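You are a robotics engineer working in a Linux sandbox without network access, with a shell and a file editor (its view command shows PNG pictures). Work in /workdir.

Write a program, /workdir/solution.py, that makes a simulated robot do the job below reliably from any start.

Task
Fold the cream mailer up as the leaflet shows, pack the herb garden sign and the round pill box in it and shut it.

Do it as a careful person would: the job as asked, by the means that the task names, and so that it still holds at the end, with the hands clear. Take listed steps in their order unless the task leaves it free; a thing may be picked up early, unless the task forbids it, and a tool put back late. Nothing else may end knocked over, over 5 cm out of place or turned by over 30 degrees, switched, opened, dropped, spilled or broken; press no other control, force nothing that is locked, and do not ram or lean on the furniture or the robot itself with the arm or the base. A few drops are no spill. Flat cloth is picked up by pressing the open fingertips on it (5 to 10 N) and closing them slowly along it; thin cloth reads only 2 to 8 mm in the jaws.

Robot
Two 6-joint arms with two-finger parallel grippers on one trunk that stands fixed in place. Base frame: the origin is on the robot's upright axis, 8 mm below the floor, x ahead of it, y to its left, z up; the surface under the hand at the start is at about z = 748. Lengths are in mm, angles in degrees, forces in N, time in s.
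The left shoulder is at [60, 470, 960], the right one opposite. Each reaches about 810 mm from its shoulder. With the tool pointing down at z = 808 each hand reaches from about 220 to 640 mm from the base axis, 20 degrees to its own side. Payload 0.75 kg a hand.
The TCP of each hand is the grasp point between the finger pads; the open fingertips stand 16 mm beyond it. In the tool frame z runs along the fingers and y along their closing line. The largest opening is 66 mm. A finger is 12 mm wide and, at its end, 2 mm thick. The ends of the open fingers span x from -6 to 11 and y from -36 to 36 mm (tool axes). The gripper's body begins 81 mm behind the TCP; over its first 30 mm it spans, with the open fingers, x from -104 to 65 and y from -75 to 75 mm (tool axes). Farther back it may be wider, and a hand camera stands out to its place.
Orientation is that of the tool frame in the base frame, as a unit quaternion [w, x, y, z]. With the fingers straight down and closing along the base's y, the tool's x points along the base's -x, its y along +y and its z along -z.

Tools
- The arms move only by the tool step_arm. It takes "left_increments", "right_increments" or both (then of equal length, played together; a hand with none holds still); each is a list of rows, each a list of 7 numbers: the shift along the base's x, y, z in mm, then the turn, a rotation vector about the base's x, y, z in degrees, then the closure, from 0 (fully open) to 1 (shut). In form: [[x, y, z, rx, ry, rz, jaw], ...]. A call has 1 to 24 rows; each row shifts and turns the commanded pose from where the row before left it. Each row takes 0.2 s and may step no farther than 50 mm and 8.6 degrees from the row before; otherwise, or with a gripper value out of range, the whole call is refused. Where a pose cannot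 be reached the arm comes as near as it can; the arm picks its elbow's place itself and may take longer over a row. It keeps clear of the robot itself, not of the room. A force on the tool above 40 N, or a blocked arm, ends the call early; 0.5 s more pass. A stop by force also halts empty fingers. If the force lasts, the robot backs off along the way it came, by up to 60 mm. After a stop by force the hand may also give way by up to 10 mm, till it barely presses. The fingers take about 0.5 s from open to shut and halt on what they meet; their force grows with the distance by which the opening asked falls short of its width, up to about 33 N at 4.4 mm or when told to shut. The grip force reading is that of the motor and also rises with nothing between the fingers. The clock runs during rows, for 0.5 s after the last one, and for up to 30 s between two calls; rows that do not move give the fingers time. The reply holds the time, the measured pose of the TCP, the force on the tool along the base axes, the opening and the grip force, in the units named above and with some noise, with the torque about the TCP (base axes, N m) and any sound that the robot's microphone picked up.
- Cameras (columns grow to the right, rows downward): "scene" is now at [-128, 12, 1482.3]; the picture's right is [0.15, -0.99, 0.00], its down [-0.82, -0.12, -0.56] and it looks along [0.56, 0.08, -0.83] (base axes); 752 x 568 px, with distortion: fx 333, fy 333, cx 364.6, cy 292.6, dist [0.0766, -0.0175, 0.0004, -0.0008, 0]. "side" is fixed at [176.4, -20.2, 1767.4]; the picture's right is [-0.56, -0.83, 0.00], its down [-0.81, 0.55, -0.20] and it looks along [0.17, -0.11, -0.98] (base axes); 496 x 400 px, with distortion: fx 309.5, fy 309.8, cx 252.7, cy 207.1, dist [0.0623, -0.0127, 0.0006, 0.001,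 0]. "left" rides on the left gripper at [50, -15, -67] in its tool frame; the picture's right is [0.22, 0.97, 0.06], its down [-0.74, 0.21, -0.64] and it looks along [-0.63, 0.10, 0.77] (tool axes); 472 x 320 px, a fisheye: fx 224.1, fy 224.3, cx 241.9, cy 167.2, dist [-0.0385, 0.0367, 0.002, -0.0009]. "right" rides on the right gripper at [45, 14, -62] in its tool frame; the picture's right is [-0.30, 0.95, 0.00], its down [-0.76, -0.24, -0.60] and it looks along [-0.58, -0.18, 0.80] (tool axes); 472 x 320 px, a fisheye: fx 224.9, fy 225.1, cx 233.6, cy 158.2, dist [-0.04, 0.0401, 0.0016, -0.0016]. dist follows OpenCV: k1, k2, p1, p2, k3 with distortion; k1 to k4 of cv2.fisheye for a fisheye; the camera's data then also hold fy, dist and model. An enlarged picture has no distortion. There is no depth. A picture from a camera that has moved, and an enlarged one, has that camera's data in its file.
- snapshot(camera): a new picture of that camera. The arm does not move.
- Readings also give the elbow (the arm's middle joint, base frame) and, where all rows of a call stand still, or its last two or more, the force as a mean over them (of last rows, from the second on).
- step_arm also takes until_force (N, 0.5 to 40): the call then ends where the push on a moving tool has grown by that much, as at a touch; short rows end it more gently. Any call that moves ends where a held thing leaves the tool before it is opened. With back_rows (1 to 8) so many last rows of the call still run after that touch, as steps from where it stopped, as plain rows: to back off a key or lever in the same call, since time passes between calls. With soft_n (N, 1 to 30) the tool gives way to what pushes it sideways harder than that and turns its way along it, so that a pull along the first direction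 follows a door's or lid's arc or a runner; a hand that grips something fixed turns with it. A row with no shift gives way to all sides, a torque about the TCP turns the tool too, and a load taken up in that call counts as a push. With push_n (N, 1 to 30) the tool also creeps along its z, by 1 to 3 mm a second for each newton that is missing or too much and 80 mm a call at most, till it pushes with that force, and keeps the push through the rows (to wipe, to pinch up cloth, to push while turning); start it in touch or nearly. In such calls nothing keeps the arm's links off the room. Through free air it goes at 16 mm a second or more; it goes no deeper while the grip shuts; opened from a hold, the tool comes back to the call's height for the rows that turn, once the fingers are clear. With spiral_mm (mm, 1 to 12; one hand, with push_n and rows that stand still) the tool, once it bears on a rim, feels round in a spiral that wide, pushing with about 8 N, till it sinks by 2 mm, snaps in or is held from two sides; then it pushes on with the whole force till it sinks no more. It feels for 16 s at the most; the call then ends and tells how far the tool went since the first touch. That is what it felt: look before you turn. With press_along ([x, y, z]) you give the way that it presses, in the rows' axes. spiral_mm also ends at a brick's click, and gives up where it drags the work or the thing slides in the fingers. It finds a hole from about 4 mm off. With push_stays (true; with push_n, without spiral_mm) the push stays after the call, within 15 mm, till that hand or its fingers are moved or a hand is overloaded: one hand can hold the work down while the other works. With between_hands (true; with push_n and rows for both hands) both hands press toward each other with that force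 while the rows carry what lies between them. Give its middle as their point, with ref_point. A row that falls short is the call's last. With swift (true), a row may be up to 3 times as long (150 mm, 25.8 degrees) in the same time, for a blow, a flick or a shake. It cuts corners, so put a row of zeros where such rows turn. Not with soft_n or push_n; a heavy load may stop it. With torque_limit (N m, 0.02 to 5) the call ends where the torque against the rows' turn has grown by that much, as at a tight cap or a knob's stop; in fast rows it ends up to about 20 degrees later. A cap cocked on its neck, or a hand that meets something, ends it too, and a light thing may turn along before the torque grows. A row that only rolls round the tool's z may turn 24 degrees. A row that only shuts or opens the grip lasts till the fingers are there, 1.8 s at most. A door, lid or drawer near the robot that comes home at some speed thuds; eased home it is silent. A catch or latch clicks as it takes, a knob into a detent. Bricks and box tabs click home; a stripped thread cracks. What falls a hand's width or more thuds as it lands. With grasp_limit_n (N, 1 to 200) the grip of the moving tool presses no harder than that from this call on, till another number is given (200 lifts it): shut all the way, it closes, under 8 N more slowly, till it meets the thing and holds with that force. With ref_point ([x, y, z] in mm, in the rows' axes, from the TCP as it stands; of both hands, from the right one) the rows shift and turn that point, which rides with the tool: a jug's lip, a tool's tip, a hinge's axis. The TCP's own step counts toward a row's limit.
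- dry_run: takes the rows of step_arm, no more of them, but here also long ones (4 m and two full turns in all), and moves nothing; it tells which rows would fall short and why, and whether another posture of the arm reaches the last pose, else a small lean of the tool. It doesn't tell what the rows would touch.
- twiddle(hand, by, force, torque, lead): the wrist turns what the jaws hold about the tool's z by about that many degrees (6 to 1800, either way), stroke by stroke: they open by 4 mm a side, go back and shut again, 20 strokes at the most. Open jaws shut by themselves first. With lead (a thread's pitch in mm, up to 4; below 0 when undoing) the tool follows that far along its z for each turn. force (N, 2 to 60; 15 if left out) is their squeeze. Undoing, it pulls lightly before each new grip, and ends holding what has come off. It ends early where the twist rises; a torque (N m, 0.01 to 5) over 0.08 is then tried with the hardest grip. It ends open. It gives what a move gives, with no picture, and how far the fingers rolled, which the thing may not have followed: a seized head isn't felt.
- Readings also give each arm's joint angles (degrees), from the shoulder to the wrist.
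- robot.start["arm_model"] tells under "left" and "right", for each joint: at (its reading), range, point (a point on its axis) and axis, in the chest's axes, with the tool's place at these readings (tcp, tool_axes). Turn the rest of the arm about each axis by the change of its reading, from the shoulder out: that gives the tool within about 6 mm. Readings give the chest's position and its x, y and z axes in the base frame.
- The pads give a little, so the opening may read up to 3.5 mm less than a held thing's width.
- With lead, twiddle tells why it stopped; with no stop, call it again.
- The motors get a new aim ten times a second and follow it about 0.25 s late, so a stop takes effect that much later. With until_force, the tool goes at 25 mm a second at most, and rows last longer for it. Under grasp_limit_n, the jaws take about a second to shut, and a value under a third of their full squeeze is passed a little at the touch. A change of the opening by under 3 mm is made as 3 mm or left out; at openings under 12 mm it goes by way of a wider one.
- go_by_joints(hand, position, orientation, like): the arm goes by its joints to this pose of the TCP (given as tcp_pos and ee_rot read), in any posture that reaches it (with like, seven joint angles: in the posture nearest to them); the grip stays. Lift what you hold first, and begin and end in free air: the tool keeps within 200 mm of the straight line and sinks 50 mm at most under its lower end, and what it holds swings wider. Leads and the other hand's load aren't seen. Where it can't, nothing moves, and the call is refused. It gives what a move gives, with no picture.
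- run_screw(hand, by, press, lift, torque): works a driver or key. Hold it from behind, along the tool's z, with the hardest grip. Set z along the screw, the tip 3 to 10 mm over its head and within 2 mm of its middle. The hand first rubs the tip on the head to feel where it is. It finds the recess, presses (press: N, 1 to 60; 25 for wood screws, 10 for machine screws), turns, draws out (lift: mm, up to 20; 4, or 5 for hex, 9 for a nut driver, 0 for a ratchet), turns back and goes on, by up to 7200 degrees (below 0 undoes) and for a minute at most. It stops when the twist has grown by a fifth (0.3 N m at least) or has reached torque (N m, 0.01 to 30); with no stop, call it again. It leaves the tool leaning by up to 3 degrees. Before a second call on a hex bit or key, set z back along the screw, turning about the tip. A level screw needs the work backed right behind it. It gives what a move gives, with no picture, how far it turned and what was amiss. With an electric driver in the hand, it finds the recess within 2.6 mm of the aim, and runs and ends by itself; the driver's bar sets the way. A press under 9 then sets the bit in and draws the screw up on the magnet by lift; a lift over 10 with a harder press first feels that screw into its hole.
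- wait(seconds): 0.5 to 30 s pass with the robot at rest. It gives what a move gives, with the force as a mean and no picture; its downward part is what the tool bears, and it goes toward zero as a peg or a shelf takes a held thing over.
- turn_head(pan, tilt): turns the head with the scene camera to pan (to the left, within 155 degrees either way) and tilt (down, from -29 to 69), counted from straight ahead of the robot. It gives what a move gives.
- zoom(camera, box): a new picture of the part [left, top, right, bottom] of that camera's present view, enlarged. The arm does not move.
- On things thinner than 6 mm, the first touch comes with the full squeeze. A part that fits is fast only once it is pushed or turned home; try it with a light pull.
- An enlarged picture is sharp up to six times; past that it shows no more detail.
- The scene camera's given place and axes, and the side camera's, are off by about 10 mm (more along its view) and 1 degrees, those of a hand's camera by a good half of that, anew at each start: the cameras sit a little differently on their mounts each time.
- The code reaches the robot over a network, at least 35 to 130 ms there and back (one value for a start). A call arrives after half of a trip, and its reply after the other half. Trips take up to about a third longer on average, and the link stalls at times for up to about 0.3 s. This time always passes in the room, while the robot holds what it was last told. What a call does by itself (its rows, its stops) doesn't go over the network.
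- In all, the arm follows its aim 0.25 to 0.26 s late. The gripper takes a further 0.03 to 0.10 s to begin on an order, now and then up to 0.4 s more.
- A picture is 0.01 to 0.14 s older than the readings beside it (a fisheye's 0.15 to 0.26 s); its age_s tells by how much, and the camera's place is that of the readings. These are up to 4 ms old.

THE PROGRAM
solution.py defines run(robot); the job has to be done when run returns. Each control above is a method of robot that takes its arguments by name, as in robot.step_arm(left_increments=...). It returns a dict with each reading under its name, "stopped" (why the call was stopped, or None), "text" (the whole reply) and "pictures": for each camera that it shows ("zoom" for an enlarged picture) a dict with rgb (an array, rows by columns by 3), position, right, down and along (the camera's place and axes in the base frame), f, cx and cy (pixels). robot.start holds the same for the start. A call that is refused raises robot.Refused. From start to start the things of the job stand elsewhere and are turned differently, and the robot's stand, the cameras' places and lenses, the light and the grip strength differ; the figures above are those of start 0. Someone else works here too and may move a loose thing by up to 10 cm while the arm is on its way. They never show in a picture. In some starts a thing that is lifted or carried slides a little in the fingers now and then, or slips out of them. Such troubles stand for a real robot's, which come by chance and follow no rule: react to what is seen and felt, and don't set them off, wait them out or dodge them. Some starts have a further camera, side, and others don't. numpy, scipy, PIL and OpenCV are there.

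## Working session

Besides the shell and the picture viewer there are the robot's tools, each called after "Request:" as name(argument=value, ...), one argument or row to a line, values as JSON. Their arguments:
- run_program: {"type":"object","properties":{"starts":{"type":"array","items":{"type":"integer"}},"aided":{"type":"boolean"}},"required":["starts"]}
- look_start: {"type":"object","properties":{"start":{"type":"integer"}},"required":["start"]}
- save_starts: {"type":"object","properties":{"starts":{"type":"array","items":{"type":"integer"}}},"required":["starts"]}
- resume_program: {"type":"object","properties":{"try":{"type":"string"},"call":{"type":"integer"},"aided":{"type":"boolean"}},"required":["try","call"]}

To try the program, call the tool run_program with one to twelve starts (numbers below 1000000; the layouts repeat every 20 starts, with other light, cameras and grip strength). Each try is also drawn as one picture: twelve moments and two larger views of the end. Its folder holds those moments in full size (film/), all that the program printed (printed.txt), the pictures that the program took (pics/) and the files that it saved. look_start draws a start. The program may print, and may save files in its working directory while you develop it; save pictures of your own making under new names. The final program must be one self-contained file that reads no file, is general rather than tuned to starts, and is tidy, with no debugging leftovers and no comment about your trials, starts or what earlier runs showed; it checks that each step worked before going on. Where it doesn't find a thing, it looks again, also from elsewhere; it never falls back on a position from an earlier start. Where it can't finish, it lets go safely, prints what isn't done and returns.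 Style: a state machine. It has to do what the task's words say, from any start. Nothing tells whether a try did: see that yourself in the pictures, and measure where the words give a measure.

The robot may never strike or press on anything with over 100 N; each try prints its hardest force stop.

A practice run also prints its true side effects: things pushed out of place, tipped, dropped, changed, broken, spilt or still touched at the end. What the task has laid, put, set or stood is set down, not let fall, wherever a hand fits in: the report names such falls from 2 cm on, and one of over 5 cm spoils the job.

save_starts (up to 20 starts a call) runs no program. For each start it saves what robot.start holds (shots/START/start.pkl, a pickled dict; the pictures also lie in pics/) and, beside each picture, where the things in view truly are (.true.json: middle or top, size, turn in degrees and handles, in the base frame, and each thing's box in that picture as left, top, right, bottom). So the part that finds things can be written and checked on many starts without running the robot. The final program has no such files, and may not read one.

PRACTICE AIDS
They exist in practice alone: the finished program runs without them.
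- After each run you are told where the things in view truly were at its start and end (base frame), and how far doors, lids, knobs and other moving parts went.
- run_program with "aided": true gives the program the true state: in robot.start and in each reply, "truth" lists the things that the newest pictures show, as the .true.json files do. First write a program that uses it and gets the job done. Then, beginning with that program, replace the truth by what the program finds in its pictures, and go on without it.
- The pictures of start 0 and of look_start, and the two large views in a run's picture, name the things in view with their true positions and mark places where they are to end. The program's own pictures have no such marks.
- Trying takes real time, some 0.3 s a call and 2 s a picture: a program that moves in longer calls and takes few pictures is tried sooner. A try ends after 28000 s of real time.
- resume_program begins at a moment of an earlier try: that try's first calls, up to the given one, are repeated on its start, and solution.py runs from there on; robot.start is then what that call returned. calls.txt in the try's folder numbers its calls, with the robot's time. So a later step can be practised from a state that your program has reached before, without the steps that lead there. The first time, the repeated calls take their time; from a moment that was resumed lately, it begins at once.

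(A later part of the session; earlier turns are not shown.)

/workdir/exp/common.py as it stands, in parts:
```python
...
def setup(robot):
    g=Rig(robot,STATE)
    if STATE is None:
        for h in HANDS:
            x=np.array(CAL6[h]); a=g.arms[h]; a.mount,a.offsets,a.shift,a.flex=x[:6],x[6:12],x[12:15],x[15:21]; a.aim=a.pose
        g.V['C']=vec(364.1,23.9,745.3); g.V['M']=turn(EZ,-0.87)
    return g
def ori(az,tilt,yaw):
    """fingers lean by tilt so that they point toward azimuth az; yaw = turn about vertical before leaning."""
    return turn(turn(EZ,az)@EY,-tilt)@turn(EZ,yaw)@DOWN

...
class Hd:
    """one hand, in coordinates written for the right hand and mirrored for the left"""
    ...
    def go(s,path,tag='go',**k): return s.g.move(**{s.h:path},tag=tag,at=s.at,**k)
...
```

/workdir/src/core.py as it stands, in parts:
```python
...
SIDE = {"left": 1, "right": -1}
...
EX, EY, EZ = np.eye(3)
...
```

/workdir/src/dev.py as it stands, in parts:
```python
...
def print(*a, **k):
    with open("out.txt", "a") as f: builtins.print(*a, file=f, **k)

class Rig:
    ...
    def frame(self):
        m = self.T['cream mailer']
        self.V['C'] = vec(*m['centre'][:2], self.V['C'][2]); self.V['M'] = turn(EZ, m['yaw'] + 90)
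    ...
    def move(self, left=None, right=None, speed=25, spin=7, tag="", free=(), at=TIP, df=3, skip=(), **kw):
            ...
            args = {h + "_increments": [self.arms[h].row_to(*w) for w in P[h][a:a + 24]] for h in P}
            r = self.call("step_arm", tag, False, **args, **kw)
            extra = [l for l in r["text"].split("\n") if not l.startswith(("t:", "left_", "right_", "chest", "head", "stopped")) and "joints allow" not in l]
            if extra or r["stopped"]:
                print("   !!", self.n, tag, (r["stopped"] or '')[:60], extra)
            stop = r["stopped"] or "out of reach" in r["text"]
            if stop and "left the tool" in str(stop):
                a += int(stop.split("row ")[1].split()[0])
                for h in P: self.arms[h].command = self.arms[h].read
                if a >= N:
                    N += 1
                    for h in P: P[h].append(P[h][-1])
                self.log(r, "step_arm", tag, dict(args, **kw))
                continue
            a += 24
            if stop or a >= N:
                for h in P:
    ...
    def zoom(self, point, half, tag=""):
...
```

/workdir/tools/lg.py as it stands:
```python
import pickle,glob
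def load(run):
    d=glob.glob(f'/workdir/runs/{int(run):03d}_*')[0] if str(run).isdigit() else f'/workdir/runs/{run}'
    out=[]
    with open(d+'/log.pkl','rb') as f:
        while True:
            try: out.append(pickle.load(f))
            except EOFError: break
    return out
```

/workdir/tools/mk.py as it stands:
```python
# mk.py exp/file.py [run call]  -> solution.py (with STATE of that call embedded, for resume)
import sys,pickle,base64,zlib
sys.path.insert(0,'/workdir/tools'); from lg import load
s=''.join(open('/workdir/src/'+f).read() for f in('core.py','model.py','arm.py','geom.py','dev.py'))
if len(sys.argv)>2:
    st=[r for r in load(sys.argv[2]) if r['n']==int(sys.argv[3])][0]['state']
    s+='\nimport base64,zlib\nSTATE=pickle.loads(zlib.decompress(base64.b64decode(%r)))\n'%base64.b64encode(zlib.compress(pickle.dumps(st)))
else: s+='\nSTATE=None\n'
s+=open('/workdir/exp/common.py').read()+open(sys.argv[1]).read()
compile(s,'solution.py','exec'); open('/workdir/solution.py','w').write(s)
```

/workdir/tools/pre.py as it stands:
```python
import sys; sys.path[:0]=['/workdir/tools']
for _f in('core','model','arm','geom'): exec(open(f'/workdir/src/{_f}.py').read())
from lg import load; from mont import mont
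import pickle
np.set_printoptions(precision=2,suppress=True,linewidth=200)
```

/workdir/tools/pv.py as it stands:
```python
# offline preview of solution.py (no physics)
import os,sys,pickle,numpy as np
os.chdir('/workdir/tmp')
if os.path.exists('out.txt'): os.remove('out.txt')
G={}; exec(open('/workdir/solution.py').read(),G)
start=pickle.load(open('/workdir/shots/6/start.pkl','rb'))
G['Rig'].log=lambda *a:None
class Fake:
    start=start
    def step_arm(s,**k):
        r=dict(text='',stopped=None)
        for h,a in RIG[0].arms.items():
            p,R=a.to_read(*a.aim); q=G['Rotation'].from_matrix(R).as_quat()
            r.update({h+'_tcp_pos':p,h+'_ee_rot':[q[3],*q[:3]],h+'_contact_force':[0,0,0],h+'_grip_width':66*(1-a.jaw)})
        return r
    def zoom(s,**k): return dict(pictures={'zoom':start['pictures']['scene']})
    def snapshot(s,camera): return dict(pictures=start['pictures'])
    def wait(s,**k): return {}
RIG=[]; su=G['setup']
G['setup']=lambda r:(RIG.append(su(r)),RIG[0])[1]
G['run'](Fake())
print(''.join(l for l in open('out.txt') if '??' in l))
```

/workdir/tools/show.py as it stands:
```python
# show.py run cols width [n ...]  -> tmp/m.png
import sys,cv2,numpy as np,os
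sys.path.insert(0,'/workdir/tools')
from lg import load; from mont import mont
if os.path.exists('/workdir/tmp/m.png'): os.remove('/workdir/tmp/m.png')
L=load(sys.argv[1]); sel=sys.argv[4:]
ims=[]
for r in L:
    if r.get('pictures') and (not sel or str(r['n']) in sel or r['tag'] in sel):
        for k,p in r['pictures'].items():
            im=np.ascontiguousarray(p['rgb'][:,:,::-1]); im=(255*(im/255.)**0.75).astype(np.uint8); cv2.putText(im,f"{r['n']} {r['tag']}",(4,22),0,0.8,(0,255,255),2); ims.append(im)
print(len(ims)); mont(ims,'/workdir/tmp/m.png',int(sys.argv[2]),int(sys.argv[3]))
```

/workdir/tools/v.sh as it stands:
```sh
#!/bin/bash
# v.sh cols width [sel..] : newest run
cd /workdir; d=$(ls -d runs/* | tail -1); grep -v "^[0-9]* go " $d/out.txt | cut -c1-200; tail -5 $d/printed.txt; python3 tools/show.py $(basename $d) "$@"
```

```bash
cd /workdir; tools/v.sh 4 320
```

```text
91 raise r tip [  2.6 -92.2  78.7] miss [ 2.9 -3.8 -1.6] F [-3.5 -4.2  0.6] w 0.0
   == 92 raise M [409.0, 22.0, 747.0] -86.0 0  back=12 front=79 Lfear=-31 Rfear=93 Rinner=25 Router=83 Rtop=10
93 over r tip [ -4.5 -57.8  76.8] miss [-4.9  5.7 -0.2] F [-2.1 -6.8  1.9] w 0.0
   == 94 over M [409.0, 22.0, 747.0] -86.0 0  back=12 front=78 Lfear=-31 Rfear=139 Rinner=41 Router=97 Rtop=21
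95 open r tip [ -6.1 -52.6  80.1] miss [-6.7 10.7  2.7] F [3.9 5.5 1.7] w 42.1
96 down r tip [ -5.3 -45.8  61. ] miss [-5.4  5.8 -1.1] F [-4.  -5.4  3. ] w 44.9
   == 97 down M [409.0, 22.0, 747.0] -86.0 0  back=12 front=78 Lfear=-31 Rfear=110 Rinner=61 Router=94 Rtop=41
98 down r tip [ -4.5 -46.1  39.2] miss [-4.6  4.6  0.2] F [0.  1.6 2.1] w 42.0
   == 99 down M [409.0, 22.0, 747.0] -86.0 0  back=12 front=78 Lfear=-31 Rfear=101 Rinner=71 Router=92 Rtop=60
100 down r tip [ -1.5 -65.3  18.9] miss [-1.6  2.6 -1.1] F [0.5 2.7 4.1] w 22.5
   == 101 down M [409.0, 22.0, 747.0] -86.0 0  back=12 front=79 Lfear=-31 Rfear=90 Rinner=104 Router=90 Rtop=60
   !! 102 pinch stopped in row 2 (right hand): the held thing left the tool; []
103 pinch r tip [ -0.7 -73.3  19.5] miss [-0.8  2.6  3.5] F [ 0.8  2.2 -3.2] w 14.5
   == 104 pinch M [409.0, 21.0, 748.0] -85.0 1  back=12 front=80 Lfear=-31 Louter=1 Rfear=90 Rinner=119 Router=90 Rtop=54
   !! 105 pinch stopped in row 1 (right hand): the held thing left the tool; []
106 pinch r tip [  2.  -77.5  22.3] miss [1.9 1.5 6.2] F [ 1.7  2.5 -1.9] w 11.1
   == 107 pinch M [412.0, 20.0, 748.0] -85.0 1  back=12 front=80 Lfear=-31 Louter=1 Rfear=90 Rinner=122 Router=90 Rtop=55
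   == 109 rest M [412.0, 10.0, 748.0] -84.0 1  back=11 front=82 Lbear=1 Lfear=-30 Louter=0 lid=-1 Rfear=88 Rinner=70 Rtop=32
8
```

```bash
cd /workdir; sed -i 's/for h in P: self.arms\[h\].command = self.arms\[h\].read/for h in P: self.arms[h].restart()/' src/dev.py
cat > exp/e20.py <<'E'

def run(robot):
    g=setup(robot); g.frame(); L,H=Hd(g,'left'),Hd(g,'right')
    w=H.w; sg=-SIDE[H.h]; sk=[H.h+' outer','front']; Z=lambda t:g.zoom([0,-50*sg,50],110,t)
    R=ori(90,0,180); RL=ori(90,35,90)
    L.go([(None,None,None,NOF),L.w([10,-50,90],RL,66),L.w([-58,-40,90],RL,50),L.w([-58,-40,42],RL,50)],free=True,df=10)
    L.go([L.w([-54,-40,42],RL,0)],'grip',speed=1,skip=sk); Z('grip')
    H.go([w([0,-58,27],R,33,-1,-EZ*3),w([0,-68,20],R,22,-1,-EZ*2)],'down',speed=4,skip=sk)
    Z('down')
    for gap in (14,10):
        r=H.go([w([0,-90+gap,16],R,gap,-1,-EZ*2)],'pinch',speed=4,skip=sk)
        Z('pinch')
    H.go([w([0,-85,22],R,40),w([0,-85,22],R,40),w([0,-85,130],R,40),w([0,-200,170],R,40)],speed=15,skip=sk)
    Z('rest')
    L.go([L.w([-56,-40,42],RL,50),L.w([-56,-40,42],RL,50),L.w([-56,-80,120],RL,50)],skip=sk); Z('free')
E
python3 tools/mk.py exp/e20.py 27 99 && python3 tools/pv.py
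```

```text
   ?? 100 go 11 r:right inner(0,tip-,10)
```

Request:
resume_program(
  try="027_start6",
  call=99,
  aided=true,
)

```text
start 6: the program ran to its end; ended at 161 s after 13 calls; force stops 0; side effects: none; picture: runs/028_start6/film.png
truly, at the start (base frame, mm): cream mailer middle [364.0, 24.0, 747.0], turned -91.0 degrees; herb garden sign middle [541.0, -395.0, 753.0], turned -17.0 degrees; cream mailer inside top [368.0, 24.0, 748.0], turned -91.0 degrees; round pill box middle [308.0, 338.0, 753.0], turned 50.0 degrees; cream mailer left wall top middle [366.0, 177.0, 747.0], turned to 0.0 degrees (shut 90.0, open 0.0); cream mailer left outer wall middle [366.0, 143.0, 747.0], turned to -0.0 degrees (shut 90.0, open 0.0); cream mailer left inner wall middle [367.0, 210.0, 747.0], turned to 0.0 degrees (shut 90.0, open 0.0); cream mailer left back ear middle [449.0, 131.0, 747.0], turned to 0.0 degrees (shut 90.0, open 0.0); cream mailer left front ear middle [283.0, 134.0, 747.0], turned to -0.0 degrees (shut 90.0, open 0.0); cream mailer left lid wing middle [533.0, 121.0, 747.0], turned to 0.0 degrees (shut 90.0, open 0.0); cream mailer back wall middle [449.0, 23.0, 747.0], turned to -0.0 degrees (shut 90.0, open 0.0); cream mailer front wall middle [280.0, 25.0, 747.0], turned to 0.0 degrees (shut 90.0, open 0.0); cream mailer lid middle [532.0, 21.0, 747.0], turned to -0.0 degrees (shut 90.0, open 0.0); cream mailer right front ear middle [279.0, -84.0, 747.0], turned to -0.0 degrees (shut 90.0, open 0.0); cream mailer right outer wall middle [362.0, -95.0, 747.0], turned to -0.0 degrees (shut 90.0, open 0.0); cream mailer right wall top middle [362.0, -129.0, 747.0], turned to 0.0 degrees (shut 90.0, open 0.0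)
truly, at the end (base frame, mm): cream mailer middle [413.0, 21.0, 758.0], turned -86.0 degrees; herb garden sign middle [541.0, -395.0, 753.0], turned -17.0 degrees; cream mailer inside top [417.0, 22.0, 758.0], turned -86.0 degrees; round pill box middle [308.0, 338.0, 753.0], turned 50.0 degrees; cream mailer left front ear middle [342.0, 122.0, 799.0], turned to -30.7 degrees (shut 90.0, open 0.0); cream mailer front wall middle [362.0, 18.0, 799.0], turned to 82.7 degrees (shut 90.0, open 0.0); cream mailer left outer wall middle [404.0, 140.0, 758.0], turned to 0.2 degrees (shut 90.0, open 0.0); cream mailer right wall top middle [432.0, -104.0, 807.0], turned to 38.6 degrees (shut 90.0, open 0.0); cream mailer right inner wall middle [435.0, -79.0, 827.0], turned to 57.4 degrees (shut 90.0, open 0.0); cream mailer left wall top middle [401.0, 174.0, 758.0], turned to 0.1 degrees (shut 90.0, open 0.0); cream mailer left inner wall middle [399.0, 207.0, 758.0], turned to 0.0 degrees (shut 90.0, open 0.0); cream mailer right outer wall middle [426.0, -86.0, 781.0], turned to 51.1 degrees (shut 90.0, open 0.0); cream mailer right front ear middle [392.0, -66.0, 796.0], turned to 88.5 degrees (shut 90.0, open 0.0); cream mailer left back ear middle [486.0, 136.0, 747.0], turned to 0.0 degrees (shut 90.0, open 0.0); cream mailer back wall middle [496.0, 28.0, 747.0], turned to 11.9 degrees (shut 90.0, open 0.0); cream mailer right back ear middle [503.0, -81.0, 747.0], turned to 0.1 degrees (shut 90.0, open 0.0)
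truly, parts that move: cream mailer left wall top turns from 90 (shut) to 0 (open) degrees: 0 at the start, 0 to 0.1 on the way, 0.1 at the end; cream mailer left outer wall turns from 90 (shut) to 0 (open) degrees: -0 at the start, -0 to 0.2 on the way, 0.2 at the end; cream mailer left inner wall turns from 90 (shut) to 0 (open) degrees: 0 at the start, 0 to 0 on the way, 0 at the end; cream mailer left back ear turns from 90 (shut) to 0 (open) degrees: 0 at the start, 0 to 0 on the way, 0 at the end; cream mailer left front ear turns from 90 (shut) to 0 (open) degrees: -0 at the start, -30.8 to -0 on the way, -30.7 at the end; cream mailer left lid wing turns from 90 (shut) to 0 (open) degrees: 0 at the start, 0 to 0 on the way, 0 at the end; cream mailer back wall turns from 90 (shut) to 0 (open) degrees: -0 at the start, -0 to 11.9 on the way, 11.9 at the end; cream mailer front wall turns from 90 (shut) to 0 (open) degrees: 0 at the start, 0 to 89.5 on the way, 82.7 at the end
```

```bash
cd /workdir; tools/v.sh 3 420
```

```text
   ?? 100 go 11 r:right inner(0,tip-,10)
101 grip l tip [-54.7  38.9  40.7] miss [-0.6 -1.1 -1.3] F [-2.8  2.1  1. ] w 2.2
   == 102 grip M [408.0, 21.0, 747.0] -86.0 0  back=12 front=90 Lfear=-31 Rfear=93 Rinner=71 Router=89 Rtop=62
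103 down r tip [ -0.4 -65.7  20.3] miss [-0.5  2.2  0.2] F [0.5 1.5 2.6] w 22.2
   == 104 down M [410.0, 22.0, 747.0] -85.0 0  back=12 front=90 Lfear=-31 Rfear=89 Rinner=91 Router=89 Rtop=74
105 pinch r tip [  0.6 -72.9  19.2] miss [0.4 3.  3.2] F [1.3 3.6 2. ] w 13.3
   == 106 pinch M [411.0, 22.0, 747.0] -85.0 0  back=12 front=90 Lfear=-31 Rfear=90 Rinner=104 Router=90 Rtop=70
107 pinch r tip [  0.9 -77.2  18.5] miss [0.7 2.7 2.5] F [ 2.3  4.1 -0.1] w 13.3
   == 108 pinch M [411.0, 22.0, 747.0] -85.0 0  back=12 front=90 Lfear=-31 Rfear=90 Rinner=108 Router=90 Rtop=69
   == 110 rest M [411.0, 21.0, 747.0] -86.0 0  back=12 front=89 Lfear=-31 Rfear=88 Rinner=58 Router=51 Rtop=39
   == 112 free M [413.0, 21.0, 758.0] -86.0 12  back=12 front=83 Lfear=-31 Rfear=88 Rinner=57 Router=51 Rtop=39
6
```

View /workdir/tmp/m.png

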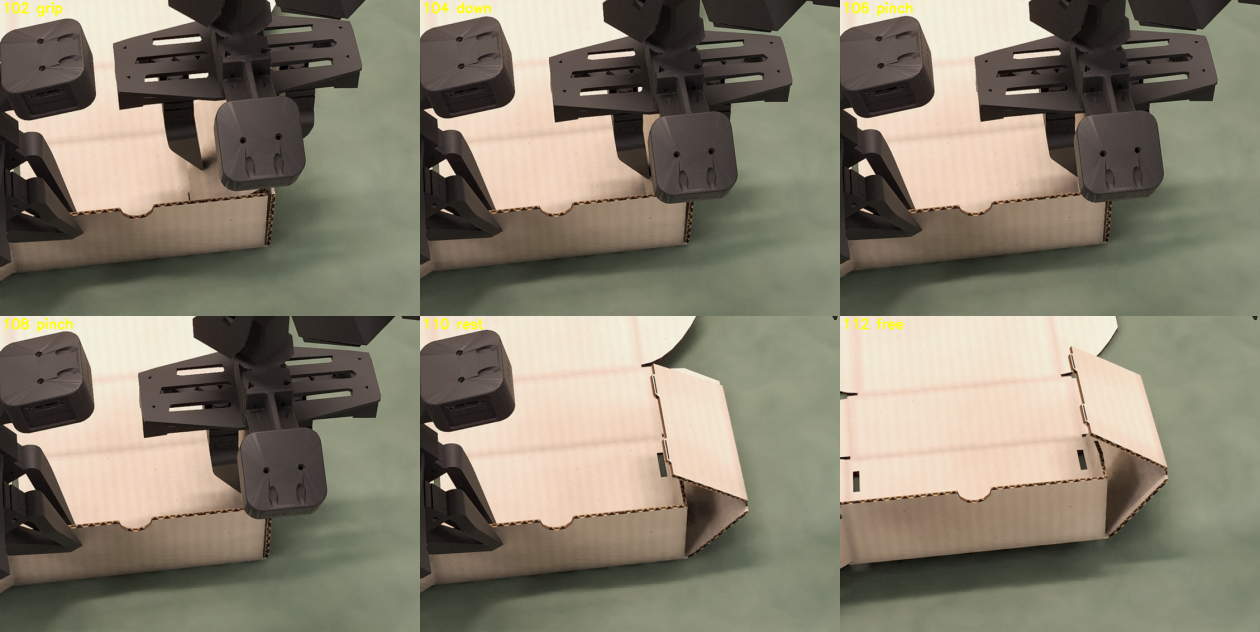

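```bash
cd /workdir; cat > exp/e20.py <<'E'

def run(robot):
    g=setup(robot); g.frame(); L,H=Hd(g,'left'),Hd(g,'right')
    w=H.w; sg=-SIDE[H.h]; sk=[H.h+' outer','front']; Z=lambda t:g.zoom([0,-50*sg,50],110,t)
    R=ori(90,0,180); RL=ori(90,35,90)
    for k in range(3):
        if k:
            H.go([w([0,-60,35],R,31,-1),w([0,-66,52],R,25,-1),w([0,-68,59],R,24,-1)],speed=4,skip=sk); Z('high')
            H.go([w([0,-66,53],R,26,-1,[0,2,-6]),w([0,-60,42],R,31,-1,[0,2,-5]),w([0,-56,33],R,35,-1,[0,1,-4])],'stroke',speed=4,skip=sk); Z('stroke')
            H.go([w([0,-68,20],R,22,-1,-EZ*2),w([0,-76,14],R,14,-1,-EZ*2)],'down',speed=4,skip=sk); Z('down')
        H.go([w([0,-82,10],R,8,-1,-EZ*4)]*3,'pinch',speed=4,skip=sk); Z('pinch')
        H.go([w([0,-68,20],R,24,-1)]*2,skip=sk); Z('test')
        if g.T['right inner wall']['now']+g.T['right wall top']['now']>174: break
    H.go([w([0,-85,22],R,40),w([0,-85,22],R,40),w([0,-85,130],R,40),w([0,-200,170],R,40)],speed=15,skip=sk)
    Z('rest')
E
python3 tools/mk.py exp/e20.py 28 108 && python3 tools/pv.py
```

```text
(no output)
```

Request:
resume_program(
  try="028_start6",
  call=108,
  aided=true,
)

```text
start 6: the program ran to its end; ended at 184 s after 26 calls; force stops 0; side effects: om front is still touched; picture: runs/029_start6/film.png
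truly, at the start (base frame, mm): cream mailer middle [364.0, 24.0, 747.0], turned -91.0 degrees; herb garden sign middle [541.0, -395.0, 753.0], turned -17.0 degrees; cream mailer inside top [368.0, 24.0, 748.0], turned -91.0 degrees; round pill box middle [308.0, 338.0, 753.0], turned 50.0 degrees; cream mailer left wall top middle [366.0, 177.0, 747.0], turned to 0.0 degrees (shut 90.0, open 0.0); cream mailer left outer wall middle [366.0, 143.0, 747.0], turned to -0.0 degrees (shut 90.0, open 0.0); cream mailer left inner wall middle [367.0, 210.0, 747.0], turned to 0.0 degrees (shut 90.0, open 0.0); cream mailer left back ear middle [449.0, 131.0, 747.0], turned to 0.0 degrees (shut 90.0, open 0.0); cream mailer left front ear middle [283.0, 134.0, 747.0], turned to -0.0 degrees (shut 90.0, open 0.0); cream mailer left lid wing middle [533.0, 121.0, 747.0], turned to 0.0 degrees (shut 90.0, open 0.0); cream mailer back wall middle [449.0, 23.0, 747.0], turned to -0.0 degrees (shut 90.0, open 0.0); cream mailer front wall middle [280.0, 25.0, 747.0], turned to 0.0 degrees (shut 90.0, open 0.0); cream mailer lid middle [532.0, 21.0, 747.0], turned to -0.0 degrees (shut 90.0, open 0.0); cream mailer right front ear middle [279.0, -84.0, 747.0], turned to -0.0 degrees (shut 90.0, open 0.0); cream mailer right outer wall middle [362.0, -95.0, 747.0], turned to -0.0 degrees (shut 90.0, open 0.0); cream mailer right wall top middle [362.0, -129.0, 747.0], turned to 0.0 degrees (shut 90.0, open 0.0)
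truly, at the end (base frame, mm): cream mailer middle [412.0, 22.0, 747.0], turned -85.0 degrees; herb garden sign middle [541.0, -395.0, 753.0], turned -17.0 degrees; cream mailer inside top [416.0, 22.0, 748.0], turned -85.0 degrees; round pill box middle [308.0, 338.0, 753.0], turned 50.0 degrees; cream mailer front wall middle [358.0, 18.0, 777.0], turned to 89.1 degrees (shut 90.0, open 0.0); cream mailer left front ear middle [337.0, 122.0, 776.0], turned to -30.7 degrees (shut 90.0, open 0.0); cream mailer left outer wall middle [402.0, 141.0, 747.0], turned to 0.7 degrees (shut 90.0, open 0.0); cream mailer left wall top middle [399.0, 174.0, 748.0], turned to 0.1 degrees (shut 90.0, open 0.0); cream mailer right front ear middle [388.0, -66.0, 777.0], turned to 88.5 degrees (shut 90.0, open 0.0); cream mailer back wall middle [496.0, 29.0, 753.0], turned to 11.7 degrees (shut 90.0, open 0.0); cream mailer right wall top middle [422.0, -104.0, 798.0], turned to 38.8 degrees (shut 90.0, open 0.0); cream mailer right inner wall middle [420.0, -76.0, 814.0], turned to 65.5 degrees (shut 90.0, open 0.0); cream mailer left back ear middle [485.0, 137.0, 752.0], turned to 0.0 degrees (shut 90.0, open 0.0); cream mailer left inner wall middle [396.0, 207.0, 748.0], turned to 0.0 degrees (shut 90.0, open 0.0); cream mailer right outer wall middle [421.0, -85.0, 771.0], turned to 51.5 degrees (shut 90.0, open 0.0); cream mailer right back ear middle [503.0, -80.0, 753.0], turned to 0.0 degrees (shut 90.0, open 0.0)
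truly, parts that move: cream mailer left wall top turns from 90 (shut) to 0 (open) degrees: 0 at the start, 0 to 0.1 on the way, 0.1 at the end; cream mailer left outer wall turns from 90 (shut) to 0 (open) degrees: -0 at the start, -0 to 0.8 on the way, 0.7 at the end; cream mailer left inner wall turns from 90 (shut) to 0 (open) degrees: 0 at the start, 0 to 0 on the way, 0 at the end; cream mailer left back ear turns from 90 (shut) to 0 (open) degrees: 0 at the start, 0 to 0 on the way, 0 at the end; cream mailer left front ear turns from 90 (shut) to 0 (open) degrees: -0 at the start, -30.8 to -0 on the way, -30.7 at the end; cream mailer left lid wing turns from 90 (shut) to 0 (open) degrees: 0 at the start, 0 to 0 on the way, 0 at the end; cream mailer back wall turns from 90 (shut) to 0 (open) degrees: -0 at the start, -0 to 11.8 on the way, 11.7 at the end; cream mailer front wall turns from 90 (shut) to 0 (open) degrees: 0 at the start, 0 to 89.5 on the way, 89.1 at the end
```

```bash
cd /workdir; tools/v.sh 4 320
```

```text
109 pinch r tip [ -1.5 -77.9  16.8] miss [-1.9  3.9  6.7] F [-6.7 -6.  14.9] w 8.8
   == 110 pinch M [411.0, 23.0, 747.0] -85.0 0  back=12 front=89 Lfear=-31 Rfear=90 Rinner=110 Router=90 Rtop=70
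   == 112 test M [411.0, 22.0, 747.0] -85.0 0  back=12 front=89 Lfear=-31 Rfear=89 Rinner=103 Router=89 Rtop=64
   == 114 high M [412.0, 21.0, 748.0] -85.0 1  back=12 front=90 Lfear=-31 Louter=1 Rfear=89 Rinner=86 Router=85 Rtop=52
115 stroke r tip [ -2.9 -53.8  29.1] miss [-2.8  2.  -3.8] F [-3.3 -3.1  0.9] w 35.2
   == 116 stroke M [411.0, 22.0, 747.0] -85.0 0  back=12 front=89 Lfear=-31 Louter=1 Rfear=89 Rinner=90 Router=87 Rtop=58
117 down r tip [ -1.8 -73.1  12.7] miss [-1.9  2.7 -1.3] F [0.2 1.9 1.8] w 14.1
   == 118 down M [412.0, 23.0, 747.0] -85.0 0  back=12 front=89 Lfear=-31 Louter=1 Rfear=90 Rinner=108 Router=90 Rtop=67
119 pinch r tip [ -1.5 -77.5   7.5] miss [-1.9  4.2 -2.5] F [2.2 4.6 4.5] w 9.0
   == 120 pinch M [412.0, 23.0, 747.0] -85.0 0  back=12 front=89 Lfear=-31 Louter=1 Rfear=90 Rinner=111 Router=90 Rtop=69
   == 122 test M [412.0, 22.0, 747.0] -85.0 0  back=12 front=89 Lfear=-31 Louter=1 Rfear=89 Rinner=103 Router=89 Rtop=62
   == 124 high M [411.0, 21.0, 747.0] -85.0 1  back=12 front=89 Lfear=-31 Louter=1 Rfear=89 Rinner=88 Router=85 Rtop=51
125 stroke r tip [ -2.  -53.7  28.3] miss [-2.   2.3 -4.5] F [-2.6 -4.   1.3] w 36.0
   == 126 stroke M [412.0, 22.0, 747.0] -85.0 0  back=12 front=89 Lfear=-31 Louter=1 Rfear=89 Rinner=92 Router=87 Rtop=56
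127 down r tip [ -1.2 -74.   11.1] miss [-1.3  1.9 -2.9] F [-0.5 -0.4  1.8] w 14.5
   == 128 down M [413.0, 24.0, 747.0] -85.0 0  back=12 front=89 Lfear=-31 Louter=1 Rfear=90 Rinner=110 Router=90 Rtop=67
129 pinch r tip [ -2.6 -77.8   7.1] miss [-2.8  3.9 -2.9] F [-0.1  3.8  2.7] w 9.0
   == 130 pinch M [412.0, 23.0, 747.0] -85.0 0  back=12 front=89 Lfear=-31 Louter=1 Rfear=90 Rinner=112 Router=90 Rtop=68
   == 132 test M [412.0, 23.0, 747.0] -85.0 0  back=12 front=89 Lfear=-31 Louter=1 Rfear=89 Rinner=104 Router=89 Rtop=62
   == 134 rest M [412.0, 22.0, 747.0] -85.0 0  back=12 front=89 Lfear=-31 Louter=1 Rfear=88 Rinner=66 Router=52 Rtop=39
13
```

```bash
cd /workdir
cat > exp/e20.py <<'E'

def run(robot):
    g=setup(robot); g.frame(); L,H=Hd(g,'left'),Hd(g,'right')
    w=H.w; sg=-SIDE[H.h]; sk=[H.h+' outer','front']; Z=lambda t:g.zoom([0,-50*sg,50],110,t)
    R=ori(90,0,180); RL=ori(90,35,90)
    H.go([w([0,-82,79],ori(90,15,175),F=[0,3,-2]),w([0,-75,77],R,F=[0,4,-5])],'over',speed=8,skip=sk); Z('over')
    H.go([w([0,-75,77],R,30,-1,[0,3,-5])],'open',speed=3,skip=sk)
    H.go([w([0,-71,70],R,26,-1,[0,2,-6]),w([0,-70,66],R,23,-1,[0,2,-6])],'down',speed=3,skip=sk); Z('down')
    L.go([(None,None,None,NOF),L.w([10,-50,90],RL,66),L.w([-58,-40,90],RL,50),L.w([-58,-40,42],RL,50)],free=True,df=10,skip=sk)
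    L.go([L.w([-54,-40,42],RL,0)],'grip',speed=1,skip=sk); Z('grip')
    H.go([w([0,-70,60],R,23,-1,[0,2,-7]),w([0,-70,53],R,23,-1,[0,1,-8])],'down',speed=3,skip=sk); Z('down')
    H.go([w([0,-70,40],R,23,-1,[0,0,-4]),w([0,-70,20],R,23,-1,-EZ*2)],'down',speed=5,skip=sk); Z('down')
    r=H.go([w([0,-82,14],R,8,-1,-EZ*2)]*3,'pinch',speed=4,skip=sk); Z('pinch')
    H.go([w([0,-85,22],R,40),w([0,-85,22],R,40),w([0,-85,130],R,40),w([0,-200,170],R,40)],speed=15,skip=sk)
    Z('rest')
    L.go([L.w([-56,-40,42],RL,50),L.w([-56,-40,42],RL,50),L.w([-56,-80,120],RL,50)],skip=sk); Z('free')
E
python3 tools/mk.py exp/e20.py 27 92 && python3 tools/pv.py
```

```text
(no output)
```

Request:
resume_program(
  try="027_start6",
  call=92,
  aided=true,
)

```text
start 6: the program ran to its end; ended at 159 s after 18 calls; force stops 0; side effects: none; picture: runs/030_start6/film.png
truly, at the start (base frame, mm): cream mailer middle [364.0, 24.0, 747.0], turned -91.0 degrees; herb garden sign middle [541.0, -395.0, 753.0], turned -17.0 degrees; cream mailer inside top [368.0, 24.0, 748.0], turned -91.0 degrees; round pill box middle [308.0, 338.0, 753.0], turned 50.0 degrees; cream mailer left wall top middle [366.0, 177.0, 747.0], turned to 0.0 degrees (shut 90.0, open 0.0); cream mailer left outer wall middle [366.0, 143.0, 747.0], turned to -0.0 degrees (shut 90.0, open 0.0); cream mailer left inner wall middle [367.0, 210.0, 747.0], turned to 0.0 degrees (shut 90.0, open 0.0); cream mailer left back ear middle [449.0, 131.0, 747.0], turned to 0.0 degrees (shut 90.0, open 0.0); cream mailer left front ear middle [283.0, 134.0, 747.0], turned to -0.0 degrees (shut 90.0, open 0.0); cream mailer left lid wing middle [533.0, 121.0, 747.0], turned to 0.0 degrees (shut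 90.0, open 0.0); cream mailer back wall middle [449.0, 23.0, 747.0], turned to -0.0 degrees (shut 90.0, open 0.0); cream mailer front wall middle [280.0, 25.0, 747.0], turned to 0.0 degrees (shut 90.0, open 0.0); cream mailer lid middle [532.0, 21.0, 747.0], turned to -0.0 degrees (shut 90.0, open 0.0); cream mailer right front ear middle [279.0, -84.0, 747.0], turned to -0.0 degrees (shut 90.0, open 0.0); cream mailer right outer wall middle [362.0, -95.0, 747.0], turned to -0.0 degrees (shut 90.0, open 0.0); cream mailer right wall top middle [362.0, -129.0, 747.0], turned to 0.0 degrees (shut 90.0, open 0.0)
truly, at the end (base frame, mm): cream mailer middle [411.0, 21.0, 758.0], turned -86.0 degrees; herb garden sign middle [541.0, -395.0, 753.0], turned -17.0 degrees; cream mailer inside top [415.0, 22.0, 758.0], turned -86.0 degrees; round pill box middle [308.0, 338.0, 753.0], turned 50.0 degrees; cream mailer left front ear middle [341.0, 122.0, 799.0], turned to -30.8 degrees (shut 90.0, open 0.0); cream mailer front wall middle [361.0, 18.0, 799.0], turned to 82.7 degrees (shut 90.0, open 0.0); cream mailer left outer wall middle [403.0, 140.0, 758.0], turned to 0.2 degrees (shut 90.0, open 0.0); cream mailer right inner wall middle [433.0, -80.0, 829.0], turned to 35.2 degrees (shut 90.0, open 0.0); cream mailer right wall top middle [430.0, -104.0, 807.0], turned to 54.0 degrees (shut 90.0, open 0.0); cream mailer left wall top middle [401.0, 174.0, 758.0], turned to 0.1 degrees (shut 90.0, open 0.0); cream mailer left inner wall middle [398.0, 207.0, 758.0], turned to 0.0 degrees (shut 90.0, open 0.0); cream mailer right outer wall middle [423.0, -86.0, 781.0], turned to 50.3 degrees (shut 90.0, open 0.0); cream mailer right front ear middle [390.0, -66.0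, 796.0], turned to 88.8 degrees (shut 90.0, open 0.0); cream mailer left back ear middle [485.0, 135.0, 747.0], turned to 0.0 degrees (shut 90.0, open 0.0); cream mailer back wall middle [494.0, 27.0, 747.0], turned to 12.0 degrees (shut 90.0, open 0.0); cream mailer right back ear middle [500.0, -82.0, 747.0], turned to 0.1 degrees (shut 90.0, open 0.0)
truly, parts that move: cream mailer left wall top turns from 90 (shut) to 0 (open) degrees: 0 at the start, 0 to 0.1 on the way, 0.1 at the end; cream mailer left outer wall turns from 90 (shut) to 0 (open) degrees: -0 at the start, -0 to 0.2 on the way, 0.2 at the end; cream mailer left inner wall turns from 90 (shut) to 0 (open) degrees: 0 at the start, 0 to 0 on the way, 0 at the end; cream mailer left back ear turns from 90 (shut) to 0 (open) degrees: 0 at the start, 0 to 0 on the way, 0 at the end; cream mailer left front ear turns from 90 (shut) to 0 (open) degrees: -0 at the start, -30.8 to -0 on the way, -30.8 at the end; cream mailer left lid wing turns from 90 (shut) to 0 (open) degrees: 0 at the start, 0 to 0 on the way, 0 at the end; cream mailer back wall turns from 90 (shut) to 0 (open) degrees: -0 at the start, -0 to 12 on the way, 12 at the end; cream mailer front wall turns from 90 (shut) to 0 (open) degrees: 0 at the start, 0 to 90 on the way, 82.7 at the end
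```

```bash
cd /workdir; tools/v.sh 4 320
```

```text
93 over r tip [ -0.8 -70.9  76.6] miss [-1.   3.8 -0.4] F [-0.8 -5.4  4.5] w 0.0
   == 94 over M [409.0, 22.0, 747.0] -86.0 0  back=12 front=79 Lfear=-31 Rfear=111 Rinner=37 Router=94 Rtop=19
95 open r tip [ -2.2 -69.   78.2] miss [-2.5  5.7  1. ] F [4.1 3.7 2.6] w 29.8
96 down r tip [ -2.3 -65.3  64.7] miss [-2.5  4.4 -1.4] F [-3.4 -3.2  3.7] w 22.6
   == 97 down M [409.0, 22.0, 747.0] -86.0 0  back=12 front=79 Lfear=-31 Rfear=95 Rinner=47 Router=91 Rtop=56
99 grip l tip [-55.1  38.9  42.2] miss [-0.9 -1.1  0.2] F [-3.1  2.9  2.1] w 2.4
   == 100 grip M [408.0, 22.0, 747.0] -86.0 0  back=12 front=90 Lfear=-31 Rfear=93 Rinner=43 Router=90 Rtop=61
101 down r tip [ -4.7 -66.7  46.7] miss [-4.7  2.9 -6.3] F [-0.2  1.1  4.5] w 22.9
   == 102 down M [408.0, 22.0, 747.0] -86.0 0  back=12 front=90 Lfear=-31 Rfear=89 Rinner=48 Router=89 Rtop=98
103 down r tip [ -3.9 -64.7  22.8] miss [-4.1  4.9  2.8] F [-1.8 -0.3  6.8] w 24.1
   == 104 down M [408.0, 21.0, 747.0] -86.0 0  back=12 front=90 Lfear=-31 Rfear=89 Rinner=62 Router=89 Rtop=98
105 pinch r tip [ -3.3 -72.7  22.3] miss [-4.   8.8  8.2] F [-2.6 -0.5 11.8] w 21.1
   == 106 pinch M [408.0, 22.0, 747.0] -86.0 0  back=12 front=90 Lfear=-31 Rfear=89 Rinner=72 Router=89 Rtop=91
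   == 108 rest M [409.0, 21.0, 747.0] -86.0 0  back=12 front=90 Lfear=-31 Rfear=89 Rinner=35 Router=51 Rtop=54
   == 110 free M [411.0, 21.0, 758.0] -86.0 12  back=12 front=83 Lfear=-31 Rfear=89 Rinner=35 Router=50 Rtop=54
8
```

```bash
cd /workdir; python3 - <<'E'
exec(open('/workdir/tools/pre.py').read())
for r in load(30):
    if r['call']=='step_arm' and r['n']>100 and 'right_increments' in r['args']: print(r['n'],r['right_grip_width'],r['right_grasp_force'],r['t'],[round(66*(1-x[6]),1) for x in r['args']['right_increments']])
for r in load(29):
    if r['call']=='step_arm' and r['tag']=='pinch': print(r['n'],r['right_grip_width'],r['right_grasp_force'],r['t'],[round(66*(1-x[6]),1) for x in r['args']['right_increments']])
E
python3 tools/show.py 30 2 700 104 106
```

```text
101 22.9 0.7 148.3 [23.0, 23.0, 23.0, 23.0, 23.0]
103 24.1 3.0 150.5 [23.0, 23.0, 23.0, 23.0, 23.0, 23.0, 23.0]
105 21.1 19.3 152.0 [15.5, 8.0, 8.0, 8.0]
107 40.2 0.0 156.6 [40.0, 40.0, 40.0, 40.0, 40.0, 40.0, 40.0, 40.0, 40.0, 40.0, 40.0, 40.0, 40.0, 40.0, 40.0, 40.0, 40.0, 40.0, 40.0]
109 8.8 11.6 155.6 [9.0, 8.0, 8.0, 8.0]
119 9.0 4.4 165.9 [11.0, 8.0, 8.0, 8.0]
129 9.0 4.5 178.0 [11.0, 8.0, 8.0, 8.0]
2
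```

View /workdir/tmp/m.png

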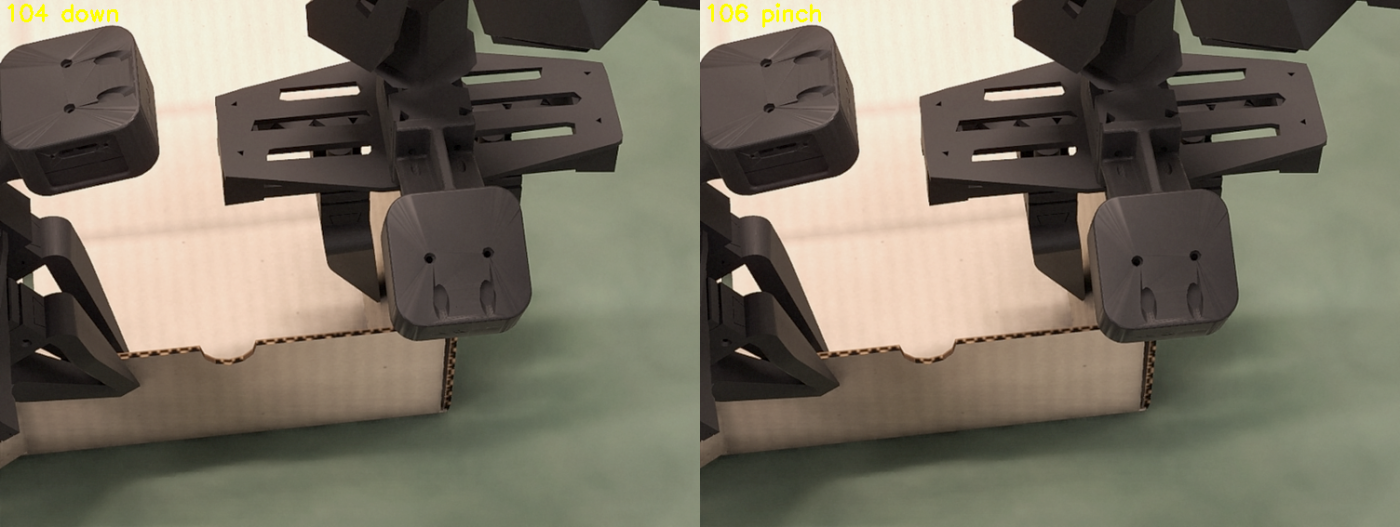

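```bash
cd /workdir; cat > exp/e21.py <<'E'

def run(robot):
    g=setup(robot); g.frame(); L,H=Hd(g,'left'),Hd(g,'right')
    w=H.w; sg=-SIDE[H.h]; sk=[H.h+' outer','front']; Z=lambda t:(print(g.last['right_grasp_force']),g.zoom([0,-50*sg,50],110,t))
    R=ori(90,0,180); RL=ori(90,35,90)
    H.go([w([0,-55,20],R,35,-1),w([0,-55,14],R,35,-1)],'low',speed=5,skip=sk); Z('low')
    H.go([w([0,-68,12],R,22,-1),w([0,-76,16],R,14,-1),w([0,-81,17],R,8,-1),w([0,-81,17],R,8,-1)],'pinch',speed=3,skip=sk); Z('pinch')
    H.go([w([0,-81,10],R,8,-1,-EZ*4)],'press',speed=4,skip=sk); Z('press')
    H.go([w([0,-85,22],R,40),w([0,-85,22],R,40),w([0,-85,130],R,40),w([0,-200,170],R,40)],speed=15,skip=sk)
    Z('rest')
    L.go([L.w([-56,-40,42],RL,50),L.w([-56,-40,42],RL,50),L.w([-56,-80,120],RL,50)],skip=sk); Z('free')
E
python3 tools/mk.py exp/e21.py 30 104 && python3 tools/pv.py
```

```text
Traceback (most recent call last):
  File "/workdir/tools/pv.py", line 21, in <module>
    G['run'](Fake())
    ~~~~~~~~^^^^^^^^
  File "<string>", line 575, in run
  File "<string>", line 573, in <lambda>
KeyError: 'right_grasp_force'
```

Request:
resume_program(
  try="030_start6",
  call=104,
  aided=true,
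)

```text
start 6: the program ran to its end; ended at 163 s after 10 calls; force stops 0; side effects: none; picture: runs/031_start6/film.png
truly, at the start (base frame, mm): cream mailer middle [364.0, 24.0, 747.0], turned -91.0 degrees; herb garden sign middle [541.0, -395.0, 753.0], turned -17.0 degrees; cream mailer inside top [368.0, 24.0, 748.0], turned -91.0 degrees; round pill box middle [308.0, 338.0, 753.0], turned 50.0 degrees; cream mailer left wall top middle [366.0, 177.0, 747.0], turned to 0.0 degrees (shut 90.0, open 0.0); cream mailer left outer wall middle [366.0, 143.0, 747.0], turned to -0.0 degrees (shut 90.0, open 0.0); cream mailer left inner wall middle [367.0, 210.0, 747.0], turned to 0.0 degrees (shut 90.0, open 0.0); cream mailer left back ear middle [449.0, 131.0, 747.0], turned to 0.0 degrees (shut 90.0, open 0.0); cream mailer left front ear middle [283.0, 134.0, 747.0], turned to -0.0 degrees (shut 90.0, open 0.0); cream mailer left lid wing middle [533.0, 121.0, 747.0], turned to 0.0 degrees (shut 90.0, open 0.0); cream mailer back wall middle [449.0, 23.0, 747.0], turned to -0.0 degrees (shut 90.0, open 0.0); cream mailer front wall middle [280.0, 25.0, 747.0], turned to 0.0 degrees (shut 90.0, open 0.0); cream mailer lid middle [532.0, 21.0, 747.0], turned to -0.0 degrees (shut 90.0, open 0.0); cream mailer right front ear middle [279.0, -84.0, 747.0], turned to -0.0 degrees (shut 90.0, open 0.0); cream mailer right outer wall middle [362.0, -95.0, 747.0], turned to -0.0 degrees (shut 90.0, open 0.0); cream mailer right wall top middle [362.0, -129.0, 747.0], turned to 0.0 degrees (shut 90.0, open 0.0)
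truly, at the end (base frame, mm): cream mailer middle [411.0, 21.0, 757.0], turned -86.0 degrees; herb garden sign middle [541.0, -395.0, 753.0], turned -17.0 degrees; cream mailer inside top [415.0, 22.0, 758.0], turned -86.0 degrees; round pill box middle [308.0, 338.0, 753.0], turned 50.0 degrees; cream mailer left front ear middle [344.0, 122.0, 799.0], turned to -30.8 degrees (shut 90.0, open 0.0); cream mailer front wall middle [364.0, 18.0, 798.0], turned to 90.0 degrees (shut 90.0, open 0.0); cream mailer left outer wall middle [402.0, 140.0, 758.0], turned to 0.3 degrees (shut 90.0, open 0.0); cream mailer left wall top middle [400.0, 174.0, 758.0], turned to 0.1 degrees (shut 90.0, open 0.0); cream mailer right wall top middle [429.0, -63.0, 818.0], turned to 80.4 degrees (shut 90.0, open 0.0); cream mailer left inner wall middle [398.0, 207.0, 758.0], turned to 0.0 degrees (shut 90.0, open 0.0); cream mailer right front ear middle [393.0, -65.0, 792.0], turned to 89.5 degrees (shut 90.0, open 0.0); cream mailer right outer wall middle [423.0, -67.0, 787.0], turned to 89.6 degrees (shut 90.0, open 0.0); cream mailer right inner wall middle [423.0, -59.0, 789.0], turned to 98.9 degrees (shut 90.0, open 0.0); cream mailer left back ear middle [485.0, 136.0, 747.0], turned to 0.0 degrees (shut 90.0, open 0.0); cream mailer back wall middle [494.0, 27.0, 747.0], turned to 11.8 degrees (shut 90.0, open 0.0); cream mailer right back ear middle [500.0, -81.0, 747.0], turned to 0.1 degrees (shut 90.0, open 0.0)
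truly, parts that move: cream mailer left wall top turns from 90 (shut) to 0 (open) degrees: 0 at the start, 0 to 0.1 on the way, 0.1 at the end; cream mailer left outer wall turns from 90 (shut) to 0 (open) degrees: -0 at the start, -0 to 0.3 on the way, 0.3 at the end; cream mailer left inner wall turns from 90 (shut) to 0 (open) degrees: 0 at the start, 0 to 0 on the way, 0 at the end; cream mailer left back ear turns from 90 (shut) to 0 (open) degrees: 0 at the start, 0 to 0 on the way, 0 at the end; cream mailer left front ear turns from 90 (shut) to 0 (open) degrees: -0 at the start, -30.8 to -0 on the way, -30.8 at the end; cream mailer left lid wing turns from 90 (shut) to 0 (open) degrees: 0 at the start, 0 to 0 on the way, 0 at the end; cream mailer back wall turns from 90 (shut) to 0 (open) degrees: -0 at the start, -0 to 11.8 on the way, 11.8 at the end; cream mailer front wall turns from 90 (shut) to 0 (open) degrees: 0 at the start, 0 to 90 on the way, 90 at the end
```

```bash
cd /workdir; tools/v.sh 2 600 rest free
```

```text
105 low r tip [ -0.3 -53.3  14. ] miss [-0.4  1.6 -0. ] F [-0.1 -0.9  2.7] w 35.5
0.3
   == 106 low M [408.0, 22.0, 747.0] -86.0 0  back=12 front=90 Lfear=-31 Rfear=89 Rinner=56 Router=89 Rtop=98
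107 pinch r tip [ -0.5 -78.6  16.1] miss [-0.6  2.3 -0.9] F [ 3.8  7.9 -2.4] w 8.8
9.1
   == 108 pinch M [409.0, 21.0, 747.0] -86.0 0  back=12 front=90 Lfear=-31 Rfear=90 Rinner=110 Router=90 Rtop=70
   !! 109 press  ['heard: click, click']
109 press r tip [ -0.2 -78.8  14.1] miss [-0.3  2.2  4.1] F [-1.   0.5 10.9] w 9.0
9.2
   == 110 press M [409.0, 21.0, 747.0] -86.0 0  back=12 front=90 Lfear=-31 Rfear=90 Rinner=100 Router=90 Rtop=80
0.0
   == 112 rest M [409.0, 21.0, 747.0] -86.0 0  back=12 front=90 Lfear=-31 Rfear=90 Rinner=99 Router=90 Rtop=80
0.0
   == 114 free M [411.0, 21.0, 757.0] -86.0 12  back=12 front=90 Lfear=-31 Rfear=90 Rinner=99 Router=90 Rtop=80
2
```

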